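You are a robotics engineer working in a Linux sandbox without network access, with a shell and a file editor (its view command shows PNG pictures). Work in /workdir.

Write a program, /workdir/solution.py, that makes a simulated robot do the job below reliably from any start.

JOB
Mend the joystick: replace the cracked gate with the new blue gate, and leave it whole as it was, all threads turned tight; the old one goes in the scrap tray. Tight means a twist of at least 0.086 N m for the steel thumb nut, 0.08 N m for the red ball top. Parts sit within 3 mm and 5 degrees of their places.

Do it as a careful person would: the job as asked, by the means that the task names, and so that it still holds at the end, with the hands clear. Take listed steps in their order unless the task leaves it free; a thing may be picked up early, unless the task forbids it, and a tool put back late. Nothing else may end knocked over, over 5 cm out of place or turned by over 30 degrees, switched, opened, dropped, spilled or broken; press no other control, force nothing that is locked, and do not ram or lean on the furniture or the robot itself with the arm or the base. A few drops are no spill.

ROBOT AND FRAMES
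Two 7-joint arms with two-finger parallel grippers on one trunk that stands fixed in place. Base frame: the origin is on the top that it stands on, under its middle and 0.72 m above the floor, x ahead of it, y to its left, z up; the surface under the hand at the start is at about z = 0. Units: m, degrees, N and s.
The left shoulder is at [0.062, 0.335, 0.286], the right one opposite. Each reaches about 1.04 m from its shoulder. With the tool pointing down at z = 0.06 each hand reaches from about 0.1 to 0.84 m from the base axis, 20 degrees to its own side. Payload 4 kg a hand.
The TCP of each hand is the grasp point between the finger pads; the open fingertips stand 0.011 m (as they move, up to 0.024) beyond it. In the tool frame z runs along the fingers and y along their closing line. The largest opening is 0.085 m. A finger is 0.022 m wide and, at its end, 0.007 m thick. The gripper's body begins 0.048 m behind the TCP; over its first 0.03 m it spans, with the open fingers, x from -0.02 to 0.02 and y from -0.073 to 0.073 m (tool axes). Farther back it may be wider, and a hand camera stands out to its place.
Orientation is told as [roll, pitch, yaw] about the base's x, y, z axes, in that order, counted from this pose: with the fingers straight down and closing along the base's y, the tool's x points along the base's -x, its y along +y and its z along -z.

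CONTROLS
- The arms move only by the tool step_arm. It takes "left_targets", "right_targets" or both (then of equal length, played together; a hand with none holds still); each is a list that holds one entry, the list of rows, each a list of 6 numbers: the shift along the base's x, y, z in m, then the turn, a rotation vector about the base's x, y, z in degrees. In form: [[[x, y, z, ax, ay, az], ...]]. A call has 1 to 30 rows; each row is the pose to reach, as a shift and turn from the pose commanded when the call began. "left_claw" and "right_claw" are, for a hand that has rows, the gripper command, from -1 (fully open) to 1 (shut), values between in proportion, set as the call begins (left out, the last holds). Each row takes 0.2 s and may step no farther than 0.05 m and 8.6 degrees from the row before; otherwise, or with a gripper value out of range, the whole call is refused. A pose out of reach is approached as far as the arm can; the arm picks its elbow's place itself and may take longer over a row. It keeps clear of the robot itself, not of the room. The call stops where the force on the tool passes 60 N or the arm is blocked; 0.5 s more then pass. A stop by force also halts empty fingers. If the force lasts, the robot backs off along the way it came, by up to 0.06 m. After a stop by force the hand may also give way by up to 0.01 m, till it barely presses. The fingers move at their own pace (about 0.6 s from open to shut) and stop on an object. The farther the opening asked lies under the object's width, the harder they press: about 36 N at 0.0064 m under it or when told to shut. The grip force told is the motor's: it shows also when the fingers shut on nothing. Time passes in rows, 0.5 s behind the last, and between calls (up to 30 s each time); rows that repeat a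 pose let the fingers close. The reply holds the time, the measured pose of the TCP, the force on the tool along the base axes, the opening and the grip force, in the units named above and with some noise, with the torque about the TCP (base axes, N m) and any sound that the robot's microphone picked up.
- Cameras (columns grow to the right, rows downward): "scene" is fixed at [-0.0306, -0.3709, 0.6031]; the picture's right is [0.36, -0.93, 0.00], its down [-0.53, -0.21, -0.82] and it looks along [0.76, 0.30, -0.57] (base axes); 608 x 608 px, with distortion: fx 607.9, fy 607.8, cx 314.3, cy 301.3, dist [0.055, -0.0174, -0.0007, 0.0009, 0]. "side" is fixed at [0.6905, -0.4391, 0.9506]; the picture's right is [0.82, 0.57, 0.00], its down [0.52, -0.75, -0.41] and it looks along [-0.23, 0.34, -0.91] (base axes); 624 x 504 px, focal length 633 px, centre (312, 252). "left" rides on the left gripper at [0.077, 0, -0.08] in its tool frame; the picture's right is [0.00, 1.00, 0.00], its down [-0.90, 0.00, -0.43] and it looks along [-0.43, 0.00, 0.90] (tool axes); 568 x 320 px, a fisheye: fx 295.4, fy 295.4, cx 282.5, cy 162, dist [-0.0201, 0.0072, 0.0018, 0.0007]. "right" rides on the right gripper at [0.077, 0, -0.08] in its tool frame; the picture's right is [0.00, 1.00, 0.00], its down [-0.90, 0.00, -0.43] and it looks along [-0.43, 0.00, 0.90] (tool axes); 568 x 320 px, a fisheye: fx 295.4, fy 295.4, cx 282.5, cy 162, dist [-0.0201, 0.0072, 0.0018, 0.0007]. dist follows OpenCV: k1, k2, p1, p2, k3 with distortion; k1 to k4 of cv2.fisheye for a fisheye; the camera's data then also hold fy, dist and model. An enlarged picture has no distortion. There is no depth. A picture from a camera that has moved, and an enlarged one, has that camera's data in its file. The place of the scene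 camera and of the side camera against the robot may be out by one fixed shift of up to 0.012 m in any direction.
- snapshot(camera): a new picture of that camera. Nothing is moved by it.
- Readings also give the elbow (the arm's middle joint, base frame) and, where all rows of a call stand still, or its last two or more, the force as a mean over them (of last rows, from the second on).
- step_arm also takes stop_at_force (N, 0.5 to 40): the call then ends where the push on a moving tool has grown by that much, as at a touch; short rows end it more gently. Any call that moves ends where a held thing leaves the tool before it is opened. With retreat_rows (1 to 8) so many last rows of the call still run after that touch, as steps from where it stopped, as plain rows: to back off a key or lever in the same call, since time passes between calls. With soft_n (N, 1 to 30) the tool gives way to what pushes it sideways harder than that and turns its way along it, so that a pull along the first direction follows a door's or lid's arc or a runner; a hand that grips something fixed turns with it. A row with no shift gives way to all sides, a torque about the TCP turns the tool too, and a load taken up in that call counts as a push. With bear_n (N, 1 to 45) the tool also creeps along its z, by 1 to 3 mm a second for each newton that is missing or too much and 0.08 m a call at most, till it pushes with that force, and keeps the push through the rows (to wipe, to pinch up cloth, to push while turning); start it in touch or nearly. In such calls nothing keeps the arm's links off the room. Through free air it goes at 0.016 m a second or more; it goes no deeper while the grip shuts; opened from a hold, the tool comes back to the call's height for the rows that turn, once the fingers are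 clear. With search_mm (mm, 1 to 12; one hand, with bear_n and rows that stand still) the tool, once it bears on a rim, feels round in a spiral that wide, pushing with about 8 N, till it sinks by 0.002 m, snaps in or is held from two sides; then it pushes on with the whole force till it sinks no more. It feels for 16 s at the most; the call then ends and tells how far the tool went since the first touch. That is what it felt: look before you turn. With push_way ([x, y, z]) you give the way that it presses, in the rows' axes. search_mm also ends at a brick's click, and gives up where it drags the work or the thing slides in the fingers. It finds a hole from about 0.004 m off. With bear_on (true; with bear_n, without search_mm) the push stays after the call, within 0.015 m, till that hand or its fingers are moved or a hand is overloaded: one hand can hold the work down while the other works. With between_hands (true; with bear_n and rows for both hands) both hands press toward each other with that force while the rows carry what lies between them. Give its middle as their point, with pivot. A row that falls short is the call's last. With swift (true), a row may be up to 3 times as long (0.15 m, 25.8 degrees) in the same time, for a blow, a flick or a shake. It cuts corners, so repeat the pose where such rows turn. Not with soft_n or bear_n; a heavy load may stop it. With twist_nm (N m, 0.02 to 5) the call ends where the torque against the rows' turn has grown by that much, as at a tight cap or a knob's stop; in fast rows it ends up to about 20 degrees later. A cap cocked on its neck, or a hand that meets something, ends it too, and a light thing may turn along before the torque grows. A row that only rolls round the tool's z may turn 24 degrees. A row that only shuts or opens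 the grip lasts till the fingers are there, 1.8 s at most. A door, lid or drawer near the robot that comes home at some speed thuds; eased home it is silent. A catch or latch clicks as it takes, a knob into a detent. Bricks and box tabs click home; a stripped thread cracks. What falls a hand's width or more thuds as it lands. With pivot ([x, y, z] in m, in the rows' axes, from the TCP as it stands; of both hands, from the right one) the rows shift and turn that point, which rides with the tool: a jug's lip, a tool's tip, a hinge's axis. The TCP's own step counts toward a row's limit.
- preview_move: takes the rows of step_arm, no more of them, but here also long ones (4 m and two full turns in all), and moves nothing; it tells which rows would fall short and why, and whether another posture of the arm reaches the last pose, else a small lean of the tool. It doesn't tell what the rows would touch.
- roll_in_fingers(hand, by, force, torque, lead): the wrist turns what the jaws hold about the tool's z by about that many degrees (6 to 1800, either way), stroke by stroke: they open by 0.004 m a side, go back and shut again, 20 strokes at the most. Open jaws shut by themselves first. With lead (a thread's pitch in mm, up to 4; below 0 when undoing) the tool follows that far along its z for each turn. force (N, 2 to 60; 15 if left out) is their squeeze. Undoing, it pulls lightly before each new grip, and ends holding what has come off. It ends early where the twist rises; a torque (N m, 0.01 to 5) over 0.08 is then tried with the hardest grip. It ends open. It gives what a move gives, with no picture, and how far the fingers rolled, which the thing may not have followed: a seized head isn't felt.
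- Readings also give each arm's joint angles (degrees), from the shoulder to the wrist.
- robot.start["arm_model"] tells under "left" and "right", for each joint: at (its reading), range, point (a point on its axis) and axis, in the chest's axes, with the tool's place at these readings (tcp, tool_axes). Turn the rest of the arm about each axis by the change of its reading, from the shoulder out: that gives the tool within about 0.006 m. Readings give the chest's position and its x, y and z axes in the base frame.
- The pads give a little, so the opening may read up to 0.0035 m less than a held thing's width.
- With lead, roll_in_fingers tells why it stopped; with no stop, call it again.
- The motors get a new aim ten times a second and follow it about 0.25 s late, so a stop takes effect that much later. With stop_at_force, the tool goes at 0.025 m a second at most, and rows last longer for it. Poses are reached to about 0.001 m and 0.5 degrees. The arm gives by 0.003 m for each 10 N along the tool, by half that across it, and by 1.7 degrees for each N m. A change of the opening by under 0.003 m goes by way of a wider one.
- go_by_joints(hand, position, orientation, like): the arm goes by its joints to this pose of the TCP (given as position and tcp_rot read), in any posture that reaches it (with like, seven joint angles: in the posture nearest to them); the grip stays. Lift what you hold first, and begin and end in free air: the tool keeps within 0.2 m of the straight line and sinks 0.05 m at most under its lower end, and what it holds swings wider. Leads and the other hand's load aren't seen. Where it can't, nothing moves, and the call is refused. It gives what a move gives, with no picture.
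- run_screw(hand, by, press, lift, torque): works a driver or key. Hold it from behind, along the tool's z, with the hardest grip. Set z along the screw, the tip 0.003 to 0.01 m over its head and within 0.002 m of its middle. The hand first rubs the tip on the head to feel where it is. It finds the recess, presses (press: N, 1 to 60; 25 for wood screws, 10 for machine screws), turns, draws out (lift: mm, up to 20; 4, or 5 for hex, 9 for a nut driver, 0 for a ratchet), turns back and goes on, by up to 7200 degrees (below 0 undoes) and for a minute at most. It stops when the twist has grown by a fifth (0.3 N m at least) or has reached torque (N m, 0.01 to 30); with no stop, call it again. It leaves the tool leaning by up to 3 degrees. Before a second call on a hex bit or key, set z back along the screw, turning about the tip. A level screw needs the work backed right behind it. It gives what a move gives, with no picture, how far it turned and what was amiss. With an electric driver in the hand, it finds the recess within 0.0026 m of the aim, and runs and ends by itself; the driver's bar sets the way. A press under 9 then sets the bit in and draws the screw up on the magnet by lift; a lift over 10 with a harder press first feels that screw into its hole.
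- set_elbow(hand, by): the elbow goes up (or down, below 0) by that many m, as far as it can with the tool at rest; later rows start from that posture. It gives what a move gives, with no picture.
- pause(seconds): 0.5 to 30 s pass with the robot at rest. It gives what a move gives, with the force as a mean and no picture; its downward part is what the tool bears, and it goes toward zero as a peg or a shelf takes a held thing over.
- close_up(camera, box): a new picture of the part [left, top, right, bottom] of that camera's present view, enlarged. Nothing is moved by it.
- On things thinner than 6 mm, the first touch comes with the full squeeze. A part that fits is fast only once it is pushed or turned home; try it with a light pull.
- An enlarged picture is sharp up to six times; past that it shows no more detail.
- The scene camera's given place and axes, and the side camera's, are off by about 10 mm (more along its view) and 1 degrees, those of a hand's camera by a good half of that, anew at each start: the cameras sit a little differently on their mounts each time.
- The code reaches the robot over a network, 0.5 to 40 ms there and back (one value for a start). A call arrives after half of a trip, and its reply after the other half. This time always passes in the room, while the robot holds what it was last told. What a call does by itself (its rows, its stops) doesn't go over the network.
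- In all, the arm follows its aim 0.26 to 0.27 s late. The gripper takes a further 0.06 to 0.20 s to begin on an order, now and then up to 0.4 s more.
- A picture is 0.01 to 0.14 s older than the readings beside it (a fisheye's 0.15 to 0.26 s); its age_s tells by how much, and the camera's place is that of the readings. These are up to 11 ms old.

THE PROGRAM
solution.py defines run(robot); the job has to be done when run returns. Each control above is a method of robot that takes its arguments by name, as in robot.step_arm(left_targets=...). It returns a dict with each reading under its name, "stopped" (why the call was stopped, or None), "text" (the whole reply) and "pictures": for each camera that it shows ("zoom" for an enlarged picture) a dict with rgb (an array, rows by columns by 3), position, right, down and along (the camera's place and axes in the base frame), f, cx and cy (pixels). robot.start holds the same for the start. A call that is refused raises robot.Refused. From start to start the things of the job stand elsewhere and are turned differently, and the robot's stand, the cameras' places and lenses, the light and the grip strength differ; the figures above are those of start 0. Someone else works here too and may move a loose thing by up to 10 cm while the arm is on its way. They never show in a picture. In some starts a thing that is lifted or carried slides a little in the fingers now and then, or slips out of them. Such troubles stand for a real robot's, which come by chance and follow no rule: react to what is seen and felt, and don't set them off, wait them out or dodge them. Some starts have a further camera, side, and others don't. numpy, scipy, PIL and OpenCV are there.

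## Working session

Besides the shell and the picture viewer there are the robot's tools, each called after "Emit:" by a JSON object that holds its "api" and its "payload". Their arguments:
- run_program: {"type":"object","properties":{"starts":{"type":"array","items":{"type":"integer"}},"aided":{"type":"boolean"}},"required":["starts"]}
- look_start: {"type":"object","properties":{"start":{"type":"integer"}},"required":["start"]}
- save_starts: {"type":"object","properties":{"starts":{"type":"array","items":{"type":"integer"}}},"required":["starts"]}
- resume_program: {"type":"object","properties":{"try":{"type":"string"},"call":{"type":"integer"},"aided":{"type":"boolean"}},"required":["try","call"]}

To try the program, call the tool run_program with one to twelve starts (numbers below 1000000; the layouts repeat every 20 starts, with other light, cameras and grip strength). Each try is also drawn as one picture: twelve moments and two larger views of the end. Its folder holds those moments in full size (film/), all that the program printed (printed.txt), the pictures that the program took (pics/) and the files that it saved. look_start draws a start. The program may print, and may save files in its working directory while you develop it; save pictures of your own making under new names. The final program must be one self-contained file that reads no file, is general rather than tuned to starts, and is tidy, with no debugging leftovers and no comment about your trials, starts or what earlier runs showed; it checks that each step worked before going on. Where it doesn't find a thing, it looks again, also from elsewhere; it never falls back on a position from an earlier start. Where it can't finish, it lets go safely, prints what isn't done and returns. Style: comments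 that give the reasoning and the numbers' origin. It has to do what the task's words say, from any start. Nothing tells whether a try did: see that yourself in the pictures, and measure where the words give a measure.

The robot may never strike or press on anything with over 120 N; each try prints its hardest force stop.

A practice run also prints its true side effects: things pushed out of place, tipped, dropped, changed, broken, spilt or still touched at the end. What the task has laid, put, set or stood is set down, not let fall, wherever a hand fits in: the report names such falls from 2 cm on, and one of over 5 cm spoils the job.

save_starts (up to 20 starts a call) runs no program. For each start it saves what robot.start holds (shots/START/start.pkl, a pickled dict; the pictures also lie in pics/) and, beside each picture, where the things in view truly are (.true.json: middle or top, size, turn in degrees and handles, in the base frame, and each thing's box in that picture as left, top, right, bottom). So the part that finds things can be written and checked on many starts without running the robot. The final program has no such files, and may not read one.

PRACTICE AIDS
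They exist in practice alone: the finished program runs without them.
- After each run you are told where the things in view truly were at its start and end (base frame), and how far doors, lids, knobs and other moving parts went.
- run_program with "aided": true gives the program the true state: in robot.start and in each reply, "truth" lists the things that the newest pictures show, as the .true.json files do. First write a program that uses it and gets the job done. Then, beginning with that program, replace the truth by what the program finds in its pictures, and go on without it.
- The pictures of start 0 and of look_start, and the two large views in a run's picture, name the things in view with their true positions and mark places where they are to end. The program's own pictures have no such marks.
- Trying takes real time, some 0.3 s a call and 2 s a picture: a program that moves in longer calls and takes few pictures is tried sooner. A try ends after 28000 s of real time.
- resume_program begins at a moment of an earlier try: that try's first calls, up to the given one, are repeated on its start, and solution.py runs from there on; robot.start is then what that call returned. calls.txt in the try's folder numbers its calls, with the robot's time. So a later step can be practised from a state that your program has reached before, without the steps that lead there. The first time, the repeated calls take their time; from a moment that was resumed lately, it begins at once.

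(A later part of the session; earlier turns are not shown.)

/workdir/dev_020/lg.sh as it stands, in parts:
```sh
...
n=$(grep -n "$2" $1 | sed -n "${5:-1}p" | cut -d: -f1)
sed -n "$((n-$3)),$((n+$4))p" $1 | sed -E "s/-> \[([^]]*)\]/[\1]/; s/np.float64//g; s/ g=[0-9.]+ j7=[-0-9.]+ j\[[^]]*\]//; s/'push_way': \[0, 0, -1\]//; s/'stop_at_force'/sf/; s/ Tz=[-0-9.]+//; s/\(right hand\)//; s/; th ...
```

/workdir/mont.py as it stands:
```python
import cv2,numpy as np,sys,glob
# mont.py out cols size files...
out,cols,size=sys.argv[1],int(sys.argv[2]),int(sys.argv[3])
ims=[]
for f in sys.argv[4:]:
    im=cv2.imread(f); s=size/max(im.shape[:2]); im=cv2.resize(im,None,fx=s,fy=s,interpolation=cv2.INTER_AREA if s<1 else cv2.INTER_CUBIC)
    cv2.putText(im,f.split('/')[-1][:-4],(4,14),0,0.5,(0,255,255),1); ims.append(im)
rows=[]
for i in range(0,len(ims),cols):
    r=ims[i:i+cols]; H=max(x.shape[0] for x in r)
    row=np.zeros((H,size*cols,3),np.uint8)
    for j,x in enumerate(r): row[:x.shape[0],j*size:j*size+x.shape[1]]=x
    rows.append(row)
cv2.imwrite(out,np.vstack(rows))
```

View /tmp/m.png

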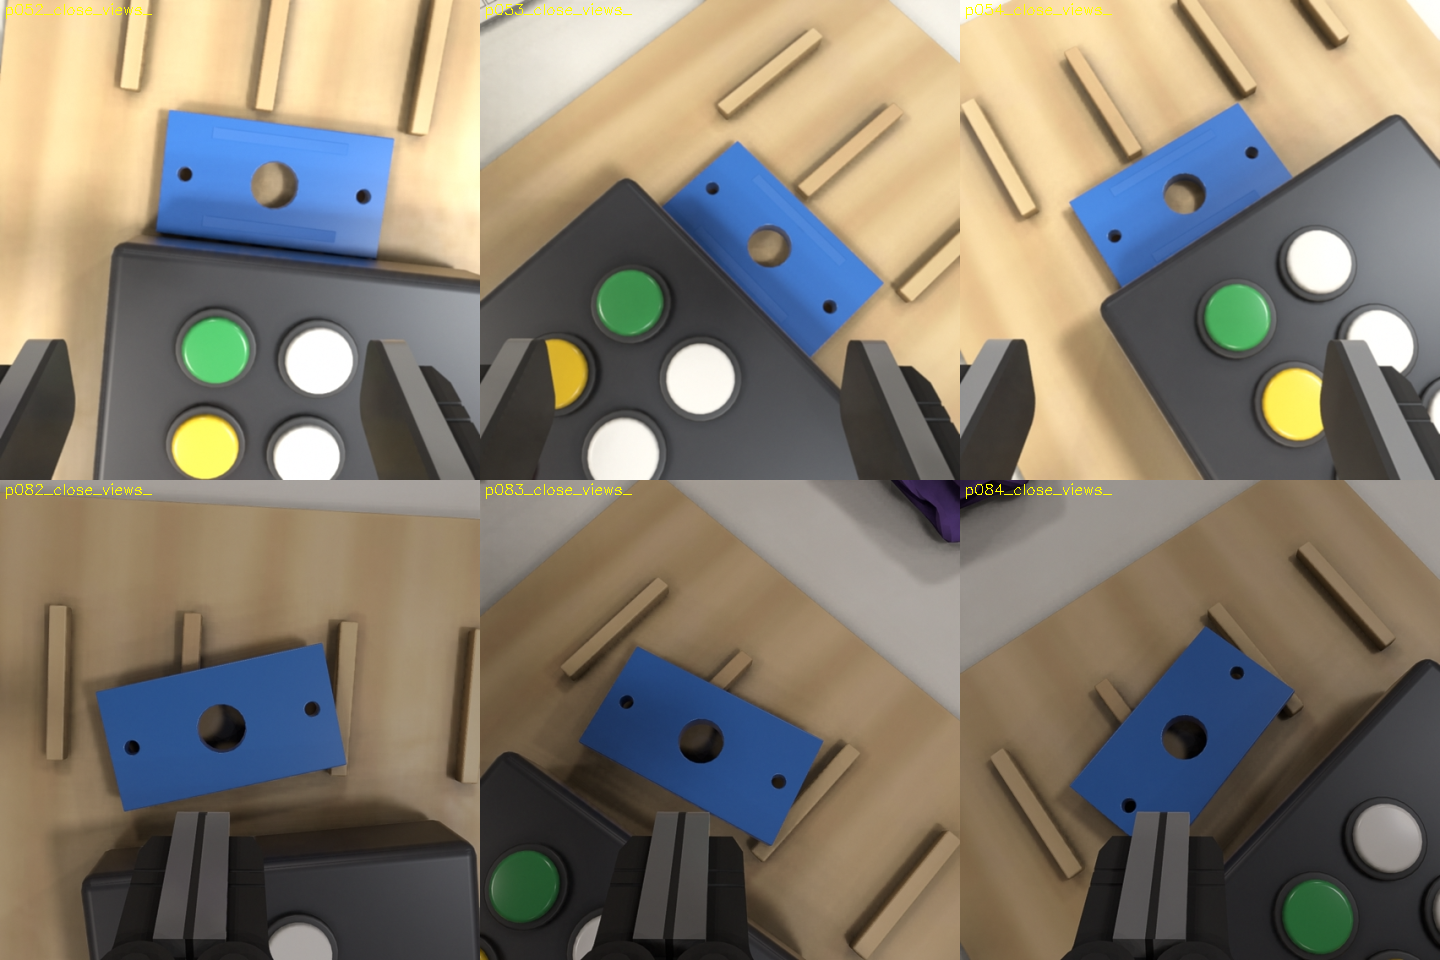

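```bash
cd /workdir; grep -n -E 'TROUBLE|FALLEN|SEARCH (scrap|cracked)|DRAG|PUT cracked|true (cracked|scrap)' runs/021_start214/log.txt | sed -E 's/np.float64//g' | cut -c1-220 | grep -E 'cracked|scrap' | head -60
```

```text
9:        true cracked gate1 [0.599, -0.212, 0.042] 0.0 0
12:        true scrap tray1 [0.664, -0.008, 0.018] 118.0 4
39:SEARCH scrap tray [(0.84, [663.4, -10.6, 7.7], -61.6), (0.38, [654.1, -35.7, 6.9], 28.2)]
56:        true cracked gate1 [0.599, -0.213, 0.042] 0.0 0
93:        true cracked gate1 [0.599, -0.212, 0.042] 0.0 0
100:        true cracked gate1 [0.599, -0.213, 0.042] 0.0 0
196:        true cracked gate1 [0.599, -0.212, 0.042] 0.0 0
203:        true cracked gate1 [0.599, -0.213, 0.042] 0.0 0
206:        true cracked gate1 [0.599, -0.212, 0.042] 0.0 0
229:        true cracked gate1 [0.599, -0.213, 0.042] 0.0 0
476:        true cracked gate1 [0.6, -0.213, 0.042] 0.0 0
496:SEARCH scrap tray [(0.71, [659.7, -9.1, 0.0], -62.9), (0.45, [673.1, 17.9, 0.3], 28.4), (0.43, [634.9, -1.1, 1.8], 26.8)]
505:        true cracked gate1 [0.599, -0.213, 0.042] 0.0 0
509:        true cracked gate1 [0.6, -0.213, 0.109] 0.0 0
511:        true cracked gate1 [0.659, -0.009, 0.138] 117.0 0
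513:        true cracked gate1 [0.66, -0.009, 0.018] 117.0 0
515:        true cracked gate1 [0.66, -0.009, 0.016] 117.0 0
516:        true scrap tray1 [0.664, -0.009, 0.019] 118.0 1
517:PUT cracked gate [660.   -9.3  11. ]
519:        true cracked gate1 [0.66, -0.01, 0.015] 117.0 4
520:        true scrap tray1 [0.664, -0.008, 0.018] 118.0 4
526:SEARCH scrap tray [(0.75, [660.1, -9.2, 0.0], -62.9), (0.43, [647.4, -16.2, 2.1], -62.0), (0.39, [654.2, -36.5, 5.5], 27.1)]
529:SEARCH cracked gate [(0.87, [660.0, -10.9, 11.6], -63.2), (0.23, [639.8, -17.1, 5.6], -63.5), (0.21, [669.9, 22.7, 4.7], 26.8)]
530:DRAG cracked gate None 0 False
531:!! TROUBLE cracked gate there is no way to get at the cracked gate
538:SEARCH scrap tray [(0.92, [664.8, -11.4, 8.6], -61.9), (0.43, [645.6, -17.2, 2.3], -62.0), (0.42, [653.2, -35.4, 4.6], 27.5)]
541:SEARCH cracked gate [(0.87, [660.0, -11.0, 11.7], -63.2), (0.24, [677.5, -1.6, 10.0], -63.4), (0.23, [643.0, -18.5, 10.7], -63.3)]
720:        true cracked gate1 [0.66, -0.009, 0.015] 117.0 4
843:        true scrap tray1 [0.664, -0.007, 0.018] 118.0 4
1092:        true cracked gate1 [0.66, -0.008, 0.015] 117.0 4
1095:        true cracked gate1 [0.66, -0.008, 0.015] 116.0 4
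1153:SEARCH scrap tray [(0.74, [662.6, -6.4, 0.1], -62.9)]
1156:SEARCH cracked gate [(0.87, [659.6, -9.3, 11.3], -63.5), (0.23, [639.6, -15.5, 5.5], -63.6), (0.22, [669.7, 24.1, 4.3], 26.4)]
1157:DRAG cracked gate None 0 False
1158:!! TROUBLE cracked gate there is no way to get at the cracked gate
1165:SEARCH scrap tray [(0.77, [659.5, -7.8, 0.1], -63.4), (0.43, [648.4, -14.4, 2.5], -62.2), (0.38, [654.4, -36.0, 6.5], 26.5)]
1168:SEARCH cracked gate [(0.87, [659.8, -9.4, 11.4], -63.5), (0.23, [640.7, -15.2, 5.7], -63.8), (0.21, [669.9, 24.3, 4.2], 26.6)]
1169:DRAG cracked gate None 0 False
1170:!! TROUBLE cracked gate there is no way to get at the cracked gate
1177:SEARCH scrap tray [(0.76, [659.8, -8.0, 0.0], -63.2), (0.42, [646.4, -15.5, 2.5], -62.3), (0.38, [654.9, -36.3, 6.8], 26.4)]
1184:FALLEN cracked gate [660.  -9.  11.] | 0.88 [659.9  -8.6  15.7] t0 0 | 0.89 [660.2  -8.7  16.3] t6 1 | 0.89 [660.2  -8.7  16.2] t6 1 | 0.89 [660.2  -8.7  16.3] t6 1 | 0.89 [660.2  -8.7  16.3] t6 1
1185:DRAG cracked gate None 0 False
1186:!! TROUBLE cracked gate there is no way to get at the cracked gate
1193:SEARCH scrap tray [(0.93, [664.3, -10.3, 8.6], -62.1), (0.38, [654.8, -36.5, 6.8], 26.3), (0.35, [656.1, 5.2, 7.3], -62.1)]
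1200:FALLEN cracked gate [660.  -9.  11.] | 0.88 [660.   -8.6  15.2] t5 0 | 0.88 [659.8  -8.6  15. ] t0 1 | 0.87 [659.9  -8.4  15. ] t0 1 | 0.86 [659.9  -8.6  15.1] t0 1 | 0.60 [658.   -6.8  16.2] t32 0
```

```bash
cd /workdir; grep -n -E 'TROUBLE|FALLEN|CHANGES|INJECT|DRAG|PINCH|true clear|pic p0[3-5]' runs/021_start217/log.txt | sed -E 's/np.float64//g' | cut -c1-220 | sed -n 1,100p
```

```text
4:        true clear gate cover1 [0.615, -0.219, 0.05] 16.0 0
82:        true clear gate cover1 [0.616, -0.219, 0.05] 16.0 0
91:        true clear gate cover1 [0.615, -0.219, 0.05] 16.0 0
115:        true clear gate cover1 [0.616, -0.219, 0.05] 16.0 0
158:        true clear gate cover1 [0.615, -0.219, 0.05] 16.0 0
215:INJECT first thumb nut case [  65. -105.] z 60
218:!! TROUBLE first thumb nut it slipped (injected)
231:FALLEN first thumb nut [ 707. -302.   60.] | 0.84 [ 706.5 -301.8   14.1] t0 1 | 0.84 [ 706.8 -301.9   14.3] t0 1 | 0.86 [ 706.7 -301.9   14.3] t0 1 | 0.86 [ 706.6 -301.8   14.3] t0 1 | 0.85 [ 706.2 -301.1   14.2] t0 
263:        true clear gate cover1 [0.616, -0.219, 0.05] 16.0 0
337:        true clear gate cover1 [0.615, -0.219, 0.05] 15.0 0
343:        true clear gate cover1 [0.616, -0.22, 0.107] 16.0 0
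345:        true clear gate cover1 [0.614, -0.217, 0.107] -126.0 0
347:        true clear gate cover1 [0.59, -0.152, 0.105] -160.0 0
348:INJECT gate cover case [-7. 72.] z 102
350:        true clear gate cover1 [0.586, -0.141, 0.051] -164.0 53
351:!! TROUBLE gate cover it slipped (injected)
363:  pic p030_close_views_
364:FALLEN gate cover [ 589. -152.  102.] | 0.40 [ 611.1 -159.6   79.7] t61 0 | 0.40 [ 619.4 -174.6   78.1] t68 0 | 0.40 [ 592.3 -176.5   78.1] t64 0 | 0.35 [ 615.4 -219.    45.4] t20 0 | 0.32 [ 616.6 -219.4   45.3] t18 
366:  pic p031_surveys_
367:CHANGES [([584.0, -118.0], 0.22), ([328.0, 110.0], 0.05)]
369:  pic p032_close_views_
371:  pic p033_close_views_
373:  pic p034_close_views_
374:FALLEN gate cover [ 584. -118.   15.] | 0.46 [ 584.  -134.6   62.8] t64 0 | 0.38 [ 600.2 -178.9   96.2] t77 1 | 0.39 [597.2 -44.7  21.4] t102 0 | 0.35 [ 591.  -160.5   82.7] t69 0 | 0.33 [ 624.5 -125.2   76.5] t56 0
376:  pic p035_surveys_
377:CHANGES [([262.0, -240.0], 0.05), ([666.0, -220.0], 0.35), ([320.0, -194.0], 0.05), ([578.0, -120.0], 0.25), ([262.0, -62.0], 0.19)]
379:  pic p036_close_views_
381:  pic p037_close_views_
383:  pic p038_close_views_
384:FALLEN gate cover [ 666. -220.   15.] | 0.54 [ 616.5 -219.4   44.9] t6 0 | 0.46 [ 638.2 -302.    13.7] t75 0 | 0.42 [ 632.7 -191.9   86.3] t50 1 | 0.40 [ 643.4 -241.1   84.4] t57 0 | 0.40 [ 649.  -323.6   27.1] t48 1
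386:  pic p039_close_views_
388:  pic p040_close_views_
390:  pic p041_close_views_
391:FALLEN gate cover [ 633. -194.   84.] | 0.57 [ 616.  -218.9   43.5] t9 0 | 0.56 [ 616.  -218.9   43.6] t7 0 | 0.46 [ 614.1 -219.5   43.4] t12 0 | 0.42 [ 615.2 -218.5   47.7] t28 0 | 0.40 [ 622.1 -233.3   92.8] t50 1
396:  pic p042_close_views_
398:  pic p043_close_views_
400:  pic p044_close_views_
401:FALLEN gate cover [262. -62.  15.] | 0.61 [ 337.3 -137.3   25. ] t57 0 | 0.63 [386.1 -56.6   3.6] t74 0 | 0.58 [273.2 -31.3  33.3] t67 0 | 0.53 [266.5 -47.5  19.1] t67 0 | 0.56 [ 370.5 -143.6   16.7] t55 0
403:  pic p045_surveys_
404:CHANGES [([532.0, -280.0], 0.05), ([570.0, -224.0], 0.15), ([584.0, -118.0], 0.23)]
406:  pic p046_close_views_
408:  pic p047_close_views_
410:  pic p048_close_views_
411:FALLEN gate cover [ 570. -224.   15.] | 0.53 [ 615.  -218.9   44.8] t12 0 | 0.50 [ 616.1 -218.7   44.4] t11 0 | 0.48 [ 616.  -218.9   44.7] t13 0 | 0.38 [ 604.6 -242.4   90.7] t51 0 | 0.37 [ 596.8 -210.8  104.1] t54 
413:  pic p049_surveys_
414:CHANGES [([638.0, -284.0], 0.32), ([264.0, -268.0], 0.06), ([512.0, -234.0], 0.04), ([566.0, -206.0], 0.06), ([578.0, -118.0], 0.2)]
416:  pic p050_close_views_
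418:  pic p051_close_views_
420:  pic p052_close_views_
421:FALLEN gate cover [ 638. -284.   15.] | 0.45 [ 616.3 -219.2   43.3] t0 0 | 0.43 [ 655.4 -330.3   23.7] t57 0 | 0.38 [ 664.4 -310.2   64. ] t69 0 | 0.38 [ 643.  -272.    76.4] t62 0 | 0.39 [ 675.2 -318.4   41. ] t56 0
422:!! TROUBLE gate cover the gate cover was not found
425:  pic p053_check_case_
428:  pic p054_close_views_
430:  pic p055_close_views_
432:  pic p056_close_views_
433:FALLEN gate cover [ 589. -152.  102.] | 0.40 [ 586.5 -141.9   49. ] t47 1 | 0.38 [ 611.5 -159.6   79.9] t61 0 | 0.35 [ 615.7 -219.1   45.3] t20 0 | 0.36 [ 595.2 -176.2   64.7] t68 0 | 0.33 [ 615.6 -219.8   45.2] t18 
435:  pic p057_surveys_
436:CHANGES [([588.0, -116.0], 0.23)]
438:  pic p058_close_views_
440:  pic p059_close_views_
443:FALLEN gate cover [ 588. -116.   15.] | 0.48 [ 584.4 -134.2   62.7] t64 0 | 0.37 [ 591.3 -160.2   81.8] t70 1 | 0.37 [ 618.2 -171.2   89.8] t77 1 | 0.37 [ 602.1 -178.1   93.9] t78 1 | 0.34 [ 642.1 -126.    55.6] t67 
446:CHANGES [([666.0, -220.0], 0.36), ([578.0, -120.0], 0.25), ([270.0, -116.0], 0.08)]
453:FALLEN gate cover [ 666. -220.   15.] | 0.54 [ 616.6 -219.5   45. ] t6 0 | 0.43 [ 628.8 -241.6   96.4] t52 0 | 0.41 [ 634.3 -190.3   86. ] t51 1 | 0.35 [ 637.1 -215.3   41.8] t0 0 | 0.36 [ 654.1 -178.4  103.6] t45 0
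460:FALLEN gate cover [ 635. -193.   84.] | 0.55 [ 616.  -219.2   43.1] t7 0 | 0.54 [ 615.8 -219.4   42.8] t6 0 | 0.53 [ 615.5 -219.7   42.6] t0 0 | 0.48 [ 615.  -219.6   43. ] t7 0 | 0.43 [ 639.7 -226.6   94. ] t50 0
463:CHANGES [([532.0, -278.0], 0.05), ([570.0, -224.0], 0.15), ([586.0, -116.0], 0.23)]
470:FALLEN gate cover [ 570. -224.   15.] | 0.52 [ 615.1 -219.3   44.4] t12 0 | 0.51 [ 615.9 -218.9   44.2] t11 0 | 0.50 [ 616.2 -218.8   43.9] t9 0 | 0.50 [ 615.8 -219.    43.7] t10 0 | 0.44 [ 608.2 -239.1   93.8] t51 1
477:FALLEN gate cover [ 608. -237.   92.] | 0.54 [ 616.4 -219.3   44.1] t8 0 | 0.54 [ 616.5 -219.3   43.9] t9 0 | 0.40 [ 621.7 -204.3  102.3] t47 0 | 0.39 [ 605.3 -212.5  101.7] t50 0 | 0.38 [ 636.2 -245.3   81.2] t55 0
480:CHANGES [([406.0, -296.0], 0.05), ([636.0, -284.0], 0.33), ([264.0, -268.0], 0.23), ([386.0, -246.0], 0.05), ([510.0, -234.0], 0.05), ([566.0, -206.0], 0.06), ([574.0, -120.0], 0.2)]
487:FALLEN gate cover [ 636. -284.   15.] | 0.43 [ 616.4 -219.    43.1] t0 0 | 0.42 [ 657.3 -329.    24.9] t57 1 | 0.40 [ 671.3 -345.    33.9] t82 0 | 0.38 [ 623.4 -257.4   86.1] t67 1 | 0.36 [ 654.3 -304.8   43.8] t69 1
494:FALLEN gate cover [ 657. -326.   23.] | 0.44 [ 656.6 -329.5   30.5] t65 0 | 0.36 [ 616.2 -219.8   43.8] t11 0 | 0.36 [ 616.1 -220.    43.6] t9 0 | 0.36 [ 673.9 -298.9   33.2] t60 0 | 0.37 [ 706.  -291.    35.2] t61 0
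497:FALLEN gate cover [ 264. -268.   15.]
498:!! TROUBLE gate cover the gate cover was not found
509:FALLEN gate cover [ 589. -152.  102.] | 0.38 [ 591.9 -176.9   78.7] t64 0 | 0.35 [ 615.3 -219.    45.7] t21 0 | 0.33 [ 616.8 -220.5   43. ] t21 0 | 0.34 [ 617.2 -175.7   92.7] t66 1 | 0.31 [ 614.6 -218.9   47. ] t8 0
512:CHANGES [([584.0, -118.0], 0.22)]
519:FALLEN gate cover [ 584. -118.   15.] | 0.47 [ 584.2 -134.4   62.9] t64 0 | 0.37 [567.1 -47.9  27.2] t103 0 | 0.33 [622.8 -63.   30.7] t54 0 | 0.30 [ 622.7 -124.9   77.7] t57 0 | 0.30 [ 557.9 -131.    41.5] t64 0
522:CHANGES [([770.0, -450.0], 0.1), ([818.0, -450.0], 0.09), ([666.0, -218.0], 0.34), ([258.0, -124.0], 0.08), ([578.0, -120.0], 0.25)]
529:FALLEN gate cover [ 666. -218.   15.] | 0.54 [ 615.8 -218.9   43.4] t6 0 | 0.42 [ 634.3 -190.3   85. ] t51 0 | 0.35 [ 637.1 -215.1   40.9] t0 0 | 0.37 [ 628.  -240.1   92.9] t55 0 | 0.36 [ 654.4 -296.6   75.4] t82 1
536:FALLEN gate cover [ 770. -450.   15.] | 0.19 [ 765.3 -369.8   -1.8] t14 0 | 0.20 [ 753.5 -369.3   -4.2] t15 0 | 0.19 [ 749.2 -369.9   -0.8] t15 0 | 0.19 [ 776.  -369.7   -0.8] t15 0 | 0.19 [ 787.8 -370.8    4.1] t16 
539:CHANGES [([532.0, -280.0], 0.05), ([570.0, -224.0], 0.16), ([220.0, -126.0], 0.04), ([586.0, -116.0], 0.23), ([220.0, -82.0], 0.05), ([268.0, -46.0], 0.04)]
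546:FALLEN gate cover [ 570. -224.   15.] | 0.53 [ 615.2 -218.8   44.3] t10 0 | 0.51 [ 616.1 -218.6   44.1] t9 0 | 0.50 [ 616.4 -218.4   42.9] t6 0 | 0.47 [ 615.4 -218.9   46.3] t28 0 | 0.44 [ 602.6 -267.1   90.6] t46 0
553:FALLEN gate cover [ 607. -237.   92.] | 0.54 [ 616.3 -219.1   44. ] t8 0 | 0.53 [ 615.8 -219.3   44.2] t0 0 | 0.39 [ 604.9 -200.    87.5] t51 1 | 0.38 [ 621.5 -197.9   92.1] t50 1 | 0.34 [ 597.5 -226.6   42.8] t6 0
556:CHANGES [([636.0, -284.0], 0.32), ([270.0, -270.0], 0.17), ([510.0, -234.0], 0.04), ([566.0, -206.0], 0.06), ([578.0, -118.0], 0.19)]
563:FALLEN gate cover [ 636. -284.   15.] | 0.44 [ 616.3 -218.8   43.4] t0 0 | 0.39 [ 624.1 -254.2   93.5] t69 0 | 0.40 [ 696.7 -324.    35.2] t57 0 | 0.38 [ 588.8 -327.6   29.5] t56 1 | 0.37 [ 642.1 -271.6   80. ] t62 1
566:FALLEN gate cover [ 270. -270.   15.]
567:!! TROUBLE gate cover the gate cover was not found
578:FALLEN gate cover [ 589. -152.  102.] | 0.41 [ 592.2 -179.9   71.6] t69 0 | 0.36 [ 616.5 -219.3   42.3] t5 0 | 0.37 [ 618.8 -178.2   85.2] t68 0 | 0.35 [ 641.5 -118.7   23.3] t62 0 | 0.32 [ 587.6 -142.6   52.4] t62 1
581:CHANGES [([584.0, -118.0], 0.22)]
588:FALLEN gate cover [ 584. -118.   15.] | 0.47 [ 583.9 -134.5   62.9] t64 0 | 0.39 [594.3 -44.5  19.9] t106 0 | 0.32 [554.  -50.4  26.8] t105 0 | 0.32 [620.2 -61.9  39.1] t55 0 | 0.29 [525. -63.  32.] t55 0
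591:CHANGES [([638.0, -450.0], 0.05), ([766.0, -450.0], 0.14), ([818.0, -450.0], 0.16), ([666.0, -220.0], 0.35), ([250.0, -130.0], 0.07), ([580.0, -118.0], 0.26), ([250.0, -48.0], 0.05)]
598:FALLEN gate cover [ 666. -220.   15.] | 0.54 [ 616.4 -219.4   44.5] t0 0 | 0.40 [ 633.7 -189.    84.7] t50 0 | 0.40 [ 674.9 -332.6   15.8] t48 0 | 0.39 [ 649.9 -323.    28. ] t48 1 | 0.34 [ 637.1 -215.3   41.1] t5 0
605:FALLEN gate cover [ 766. -450.   15.] | 0.37 [ 826.5 -342.2   21.1] t62 0 | 0.19 [ 758.6 -370.1   -1.3] t16 0 | 0.19 [ 741.1 -369.8   -1.6] t13 0 | 0.19 [ 740.9 -369.6   -2.5] t12 0 | 0.19 [ 782.3 -370.6    3.5] t16 
612:FALLEN gate cover [ 818. -450.   15.] | 0.39 [ 863.6 -345.5   30.1] t63 0 | 0.19 [ 875.4 -452.9   -1. ] t0 0 | 0.17 [ 792.7 -371.1    3.5] t21 0 | 0.17 [ 832.6 -371.     5. ] t18 0 | 0.16 [ 818.  -371.3    5.9] t21 0
615:CHANGES [([402.0, -450.0], 0.16), ([532.0, -278.0], 0.05), ([570.0, -224.0], 0.16), ([582.0, -118.0], 0.23)]
622:FALLEN gate cover [ 570. -224.   15.] | 0.53 [ 615.  -218.9   44.8] t13 0 | 0.51 [ 615.2 -219.1   43.9] t8 0 | 0.47 [ 615.6 -218.9   46.7] t27 0 | 0.46 [ 616.2 -218.6   44.9] t13 0 | 0.38 [ 604.7 -241.7   91.3] t51 0
629:FALLEN gate cover [ 402. -450.   15.] | 0.57 [ 424.1 -372.6   23. ] t54 0 | 0.51 [ 439.6 -375.9   32.1] t57 0 | 0.52 [ 439.7 -372.1   24.1] t54 0 | 0.48 [ 415.1 -370.4   19.5] t53 0 | 0.41 [ 464.9 -417.1   24.1] t60 
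632:CHANGES [([636.0, -284.0], 0.33), ([512.0, -232.0], 0.04), ([566.0, -206.0], 0.06), ([578.0, -118.0], 0.2)]
639:FALLEN gate cover [ 636. -284.   15.] | 0.43 [ 616.4 -219.1   43.7] t0 0 | 0.43 [ 656.8 -330.    23.3] t57 0 | 0.41 [ 682.2 -326.    27.5] t57 1 | 0.38 [ 669.5 -345.8   36.3] t82 0 | 0.40 [ 562.8 -241.4   10.4] t102 
646:FALLEN gate cover [ 682. -324.   26.] | 0.45 [ 677.9 -323.9   39.3] t65 1 | 0.45 [ 656.7 -330.1   29.2] t64 0 | 0.41 [ 635.6 -293.7   21.6] t102 0 | 0.39 [ 659.2 -315.1   51.5] t59 1 | 0.38 [ 675.1 -295.7   39.1] t59
647:!! TROUBLE gate cover the gate cover was not found
658:FALLEN gate cover [ 589. -152.  102.] | 0.38 [ 592.6 -181.5   75.7] t68 0 | 0.37 [ 619.4 -178.7   87.1] t68 1 | 0.35 [ 615.4 -219.1   45.9] t21 0 | 0.33 [ 640.2 -114.9   29. ] t61 0 | 0.31 [ 616.4 -219.4   45.3] t20 
```

```bash
cd /workdir; python3 mont.py /tmp/m.png 3 480 runs/021_start217/p02[89]*.png runs/021_start217/p030*.png runs/021_start217/p03[2-4]*.png; grep -n -E 'TROUBLE|FALLEN|INJECT|DRAG|PINCH|true clear' runs/021_start217/log.txt | sed -E 's/np.float64//g' | cut -c1-200 | awk -F: '$1>650' | head -50
```

```text
658:FALLEN gate cover [ 589. -152.  102.] | 0.38 [ 592.6 -181.5   75.7] t68 0 | 0.37 [ 619.4 -178.7   87.1] t68 1 | 0.35 [ 615.4 -219.1   45.9] t21 0 | 0.33 [ 640.2 -114.9   29. ] t61 0 | 0.31 [ 616.4
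668:FALLEN gate cover [ 584. -118.   15.] | 0.48 [ 584.2 -134.2   62.7] t64 0 | 0.38 [ 609.1 -149.5   85.4] t70 0 | 0.36 [588.5 -40.2  31.4] t84 0 | 0.32 [618.8 -62.   39.1] t55 0 | 0.31 [553.8 -48.8 
678:FALLEN gate cover [ 666. -218.   15.] | 0.55 [ 616.5 -219.4   45. ] t7 0 | 0.44 [ 633.5 -184.    93.8] t47 0 | 0.38 [ 634.5 -191.    86.8] t51 0 | 0.38 [ 649.1 -165.3   90.6] t46 0 | 0.38 [ 643.4 
688:FALLEN gate cover [ 570. -224.   15.] | 0.53 [ 615.  -218.8   44.8] t12 0 | 0.49 [ 616.5 -217.1   34.7] t11 0 | 0.47 [ 615.6 -218.9   46.4] t27 0 | 0.43 [ 590.2 -193.8   80.2] t56 0 | 0.42 [ 607.6
695:FALLEN gate cover [ 607. -237.   92.] | 0.54 [ 616.2 -219.6   43.8] t0 0 | 0.51 [ 616.  -219.6   43.9] t11 0 | 0.40 [ 621.8 -198.2   92.5] t51 1 | 0.38 [ 632.4 -251.1   74.1] t55 0 | 0.37 [ 605.4 
702:FALLEN gate cover [220. -82.  15.] | 0.37 [249.9 -36.3  21.5] t86 0 | 0.35 [262.8 -51.4  26.2] t66 0 | 0.35 [ 339.8 -112.    15.4] t48 0 | 0.35 [194.8 -89.3  14.4] t73 0 | 0.33 [204.5 -59.7  30.1]
712:FALLEN gate cover [ 636. -284.   15.] | 0.43 [ 616.3 -219.    43.3] t0 0 | 0.41 [ 623.6 -261.6   75.1] t69 0 | 0.36 [ 694.4 -308.7   47. ] t56 0 | 0.36 [ 655.  -321.6   35.7] t56 1 | 0.37 [ 679.4 
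715:FALLEN gate cover [ 262. -268.   15.]
716:!! TROUBLE gate cover the gate cover was not found
727:FALLEN gate cover [ 589. -152.  102.] | 0.48 [ 585.8 -139.2   54.4] t55 1 | 0.40 [ 593.1 -181.1   75.1] t68 0 | 0.38 [ 611.3 -159.3   79.6] t61 0 | 0.35 [ 615.4 -218.9   45.6] t21 0 | 0.36 [ 613.8
728:PINCH gate cover [ 581.4 -123.2   66.3] [-75. -25.   0.] 30 0.058
733:        true clear gate cover1 [0.585, -0.141, 0.051] -164.0 53
736:        true clear gate cover1 [0.587, -0.141, 0.066] -164.0 53
738:        true clear gate cover1 [0.56, -0.076, 0.022] 95.0 2
740:        true clear gate cover1 [0.561, -0.072, 0.01] 95.0 0
741:!! TROUBLE gate cover it slipped out of the fingers
754:FALLEN gate cover [558. -77.  23.] | 0.77 [560.8 -71.6  11.4] t0 1 | 0.77 [560.8 -71.6  11.2] t0 1 | 0.76 [560.9 -71.8  11.3] t0 1 | 0.48 [560.8 -72.8  13.7] t20 0 | 0.42 [555.3 -61.9  42.2] t62 0
764:        true clear gate cover1 [0.561, -0.072, 0.027] 95.0 0
766:        true clear gate cover1 [0.563, -0.077, 0.025] 4.0 1
768:        true clear gate cover1 [0.563, -0.077, 0.019] 4.0 1
770:        true clear gate cover1 [0.562, -0.077, 0.01] 4.0 1
773:        true clear gate cover1 [0.563, -0.077, 0.01] 4.0 0
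795:INJECT cracked gate case [-68.  43.] z 76
798:!! TROUBLE cracked gate it slipped (injected)
814:FALLEN cracked gate [ 539. -196.   76.] | 0.84 [ 527.3 -199.    47.5] t40 1 | 0.82 [ 527.3 -199.    47.6] t40 1 | 0.76 [ 526.9 -199.3   48.2] t38 1 | 0.53 [ 527.1 -198.6   47.8] t35 1
815:PINCH cracked gate [ 510.2 -200.1   58.2] [ -8. -25.  19.] 11 0.054
842:FALLEN cracked gate [ 392. -298.    7.] | 0.85 [ 392.5 -298.4   14.6] t0 1 | 0.84 [ 392.  -298.5   14.2] t5 1 | 0.83 [ 391.9 -298.    13.6] t0 1 | 0.83 [ 391.9 -298.    13.7] t0 1 | 0.81 [ 392.  -
932:        true clear gate cover1 [0.563, -0.077, 0.01] 4.0 1
937:        true clear gate cover1 [0.563, -0.076, 0.022] 4.0 1
939:        true clear gate cover1 [0.563, -0.077, 0.03] 14.0 1
940:INJECT gate cover case [-12. 152.] z 27
942:        true clear gate cover1 [0.563, -0.076, 0.01] 15.0 0
943:!! TROUBLE gate cover it slipped (injected)
956:FALLEN gate cover [563. -76.  27.] | 0.74 [563.  -76.5  11.7] t0 1 | 0.74 [563.  -76.4  11.5] t0 1 | 0.68 [562.7 -76.6   9.9] t0 1 | 0.35 [601.  -39.8  26.5] t89 0 | 0.33 [ 613.7 -115.1   84. ] t4
966:        true clear gate cover1 [0.564, -0.077, 0.032] 15.0 0
968:        true clear gate cover1 [0.616, -0.22, 0.107] 60.0 1
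970:        true clear gate cover1 [0.615, -0.219, 0.108] -165.0 1
976:        true clear gate cover1 [0.615, -0.219, 0.107] -165.0 1
978:        true clear gate cover1 [0.615, -0.219, 0.071] -165.0 0
981:        true clear gate cover1 [0.616, -0.219, 0.05] -165.0 0
1005:INJECT second thumb nut case [-124.  -24.] z 50
1008:!! TROUBLE second thumb nut it slipped (injected)
1021:FALLEN second thumb nut [ 504. -276.   50.] | 0.62 [ 524.9 -314.6   29.2] t176 0 | 0.60 [ 524.6 -315.2   28.9] t170 0 | 0.54 [ 517.7 -291.2   17.7] t94 1 | 0.53 [ 518.  -290.9   17.4] t95 1 | 0.5
1022:PINCH second thumb nut [ 518.5 -292.5   36. ] [121.   0.   0.] 94 0.0197
1059:FALLEN second thumb nut [ 420. -333.    7.] | 0.88 [ 420.4 -334.4   14.2] t0 1 | 0.89 [ 420.4 -334.3   14.2] t0 1 | 0.88 [ 420.3 -334.4   14.3] t0 1 | 0.88 [ 420.4 -334.3   14.2] t0 1 | 0.89 [ 42
1220:INJECT first thumb nut case [  72. -112.] z 39
1223:!! TROUBLE first thumb nut it slipped (injected)
1236:FALLEN first thumb nut [ 715. -306.   39.] | 0.86 [ 713.8 -305.6   13.9] t0 1 | 0.85 [ 713.7 -305.3   13.9] t0 1 | 0.86 [ 713.7 -305.4   14.1] t0 1 | 0.85 [ 713.7 -305.4   14. ] t0 1 | 0.86 [ 713
1275:        true clear gate cover1 [0.616, -0.218, 0.05] -165.0 0
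1355:INJECT dust sleeve case [-114.  -68.] z 12
```

View /tmp/m.png

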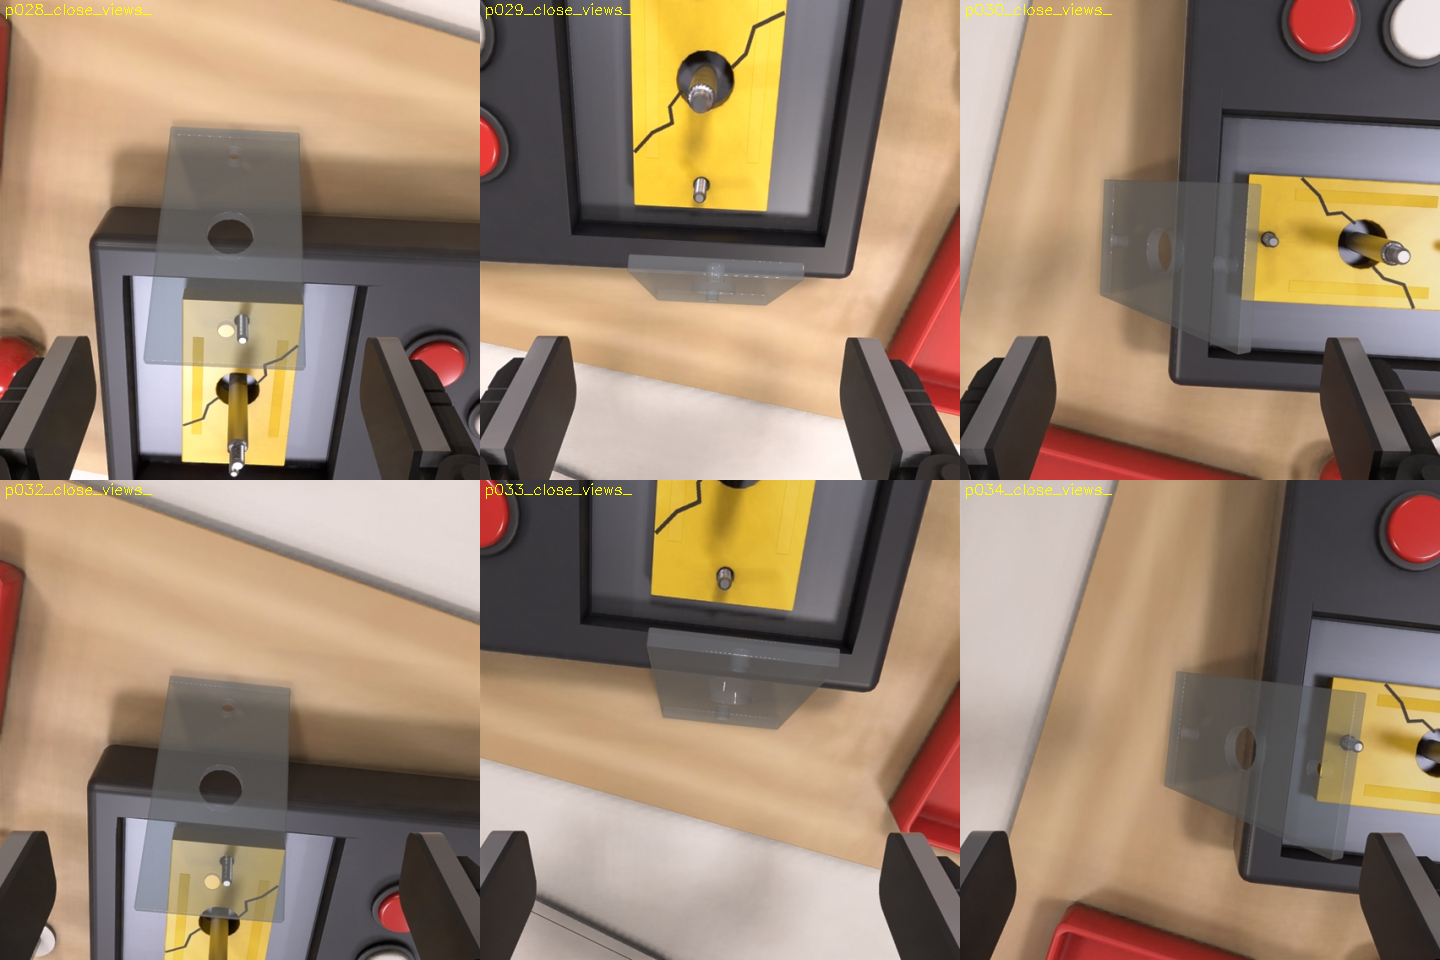

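```bash
cd /workdir; cat dev/t14.py; cat dev/t19.py; cat dev/t15.py; cat dev/off.py; cat dev/ed.py
```

```text
# collect fallen-part sightings from runs into dev/falls.pkl
import sys,re,glob,pickle,ast,numpy as np
N={'ball':'red ball','dust':'white dust','first':'steel','second':'steel','gate':'clear','cracked':'cracked','blue':'blue'}
out=[]
for d in sorted(sum((glob.glob(p) for p in sys.argv[1:]),[])):
    T={}; pics=[]; last={}
    for l in open(d+'/log.txt'):
        if l.startswith('        true'):
            k=l.split('[')[0].strip()[5:]; r=l.split(k)[1].strip(); c=ast.literal_eval(r[:r.index(']')+1]); y,t=r[r.index(']')+1:].split()
            T[k]=(np.array(c),None if y=='None' else float(y),None if t=='None' else float(t))
        if l.startswith('  pic'): pics.append(d+'/'+l.split()[1])
        if l.startswith('FALLEN'):
            name=l[7:l.index('[')].strip(); pt=np.array([float(x) for x in l[l.index('[')+1:l.index(']')].split()])/1000
            key=N[name.split()[0]]; k=min((k for k in T if k.startswith(key)),key=lambda k:np.linalg.norm((T[k][0]-pt)[:2]))
            if np.linalg.norm((T[k][0]-pt)[:2])<0.03 and all('close_views' in p for p in pics[-3:]):
                sig=(name,tuple(np.round(T[k][0],3)),T[k][2])
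                last[sig]=last.get(sig,0)+1
                if last[sig]<=2: out.append(dict(run=d,name=name,key=k,point=pt,pics=pics[-3:],T=dict(T)))
pickle.dump(out,open('dev/falls.pkl','wb')); print(len(out))
import sys,os; ARG=sys.argv[1:]; sys.argv=['x','none']; exec(open('dev/t15.py').read())
ZIN,SAY,EXT,NEG,FINE,BLUR,SLACK=0.0015,2.5,0.81,0,2,1,6
exec(ARG[1] if len(ARG)>1 else '')
for i in map(int,ARG[0].split(',')):
    c=D[i]; j,part,views=bench(c); tc,ty,tilt=c['T'][c['key']]
    if i in (65,66): LEAFLET_Y=0.3
    t0=time.time(); res=fallen_poses(part,views,c['point'],j) if 'has_room' not in fallen_poses.__code__.co_varnames else fallen_poses(part,views,c['point'],partial(j.could_hold,part)); t1=time.time()
    mid=lambda at,r: at+r.apply(part.middle)
    res=[r for r in res if j.could_lie(part,*r[1:])]; LEAFLET_Y=0.18
    print(i,c['run'][-3:],c['name'][:5],'t%d'%tilt,'%.0fs'%(t1-t0),'|'.join(f" {s:.2f} e{np.linalg.norm(mid(m,r)-tc)*1000:.1f} t{np.degrees(np.arccos(r.apply(up(1))[2])):.0f} " for s,m,r in res[:3]),flush=True)
__name__='x'; exec(open('dev/t9.py').read())
def log(*a):
    if a[0]=='BORE': print('    ',*a)
import os; SAY=float(os.environ.get('SAY',3)); SZ=float(os.environ.get('SZ',0.75))
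D=pickle.load(open('dev/falls.pkl','rb'))
def bench(c):
    P=[load(f) for f in c['pics']]; views=[View(p,p['mount']) for p in P]; T=c['T']
    j=layout(int(c['run'].split('start')[1])%20); j.set_case(P[0]['case'])
    part=[p for p in j.parts if p.name==c['name']][0]
    steel=[k for k in T if k.startswith('steel') and k!=c['key']]
    for p in j.parts:
        if p is part: p.on_stack=False; p.astray=True; p.at=c['point'].copy(); continue
        key={'ball':'red ball','dust':'white dust','gate':'clear','cracked':'cracked','blue':'blue'}.get(p.name.split()[0])
        k=steel.pop() if key is None and steel else next((k for k in T if key and k.startswith(key)),None)
        if k: p.lay(T[k][0]-up(p.size[2]/2),T[k][1] or 0); p.on_stack=j.is_seated(p)
    return j,part,views
sel=sys.argv[1] if len(sys.argv)>1 else 'brp'
for i,c in enumerate(D):
    k=c['name'].split()[0]
    if ('b' if k=='ball' else 'r' if k in('dust','first','second') else 'p') not in sel and str(i) not in sel.split(','): continue
    j,part,views=bench(c); tc,ty,tilt=c['T'][c['key']]
    t0=time.time(); res=fallen_poses(part,views,c['point'],j); t1=time.time()
    mid=lambda at,r: at+r.apply(part.middle)
    print(i,c['run'][-3:],k,'true t%d z%.0f'%(tilt,tc[2]*1000),'%.1fs'%(t1-t0),'|'.join(f" {s:.2f} z{mid(m,r)[2]*1000:.1f} e{np.linalg.norm(mid(m,r)-tc)*1000:.1f} t{np.degrees(np.arccos(r.apply(up(1))[2])):.0f} {j.could_lie(part,m,r):d} " for s,m,r in res[:4]))
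    res=[r for r in res if j.could_lie(part,*r[1:])]
    if res:
        part.lay_as_seen(views,*res[0][1:],j.floor(part,res[0][1])); t0=time.time()
        g=j.usual_grips(part); pin=None if g else j.open_pinch(part)
        print('      case',np.round(local(j.case,part.at+part.rot.apply(part.middle))*1000),'z%.1f'%((part.at+part.rot.apply(part.middle))[2]*1000),'tilt %.0f'%np.degrees(np.arccos(part.rot.apply(up(1))[2])),'seated',j.is_seated(part),'usual',len(g),'pinch',pin and (np.round(pin[1]).tolist(),round(pin[2]),pin[3]),'' if g or pin else ('drag',j.way_out(part)),'%.1fs'%(time.time()-t0))
import pickle,glob,sys,time
for _f in ('head','arm','see','things','fallen','bench','job'): exec(open(f'/workdir/dev/{_f}.py').read())
def load(f):
    f=f[:-4] if f.endswith(('.png','.pkl')) else f
    p=pickle.load(open(f+'.pkl','rb')); p['rgb']=cv2.imread(f+'.png')[...,::-1].copy(); p['name']=f; return p
def TT(p,n): return [t for t in p['truth'] if t['name']==n]
np.set_printoptions(suppress=True,linewidth=200)
def log(*a): pass
def sub(f,a,b):
    f='/workdir/dev/'+f; s=open(f).read(); assert s.count(a)==1,(f,a,s.count(a)); open(f,'w').write(s.replace(a,b))
def between(f,a,b,new):
    f='/workdir/dev/'+f; s=open(f).read(); assert s.count(a)==1,(f,a,s.count(a)); i=s.index(a); j=s.index(b,i); open(f,'w').write(s[:i]+new+s[j:])
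```

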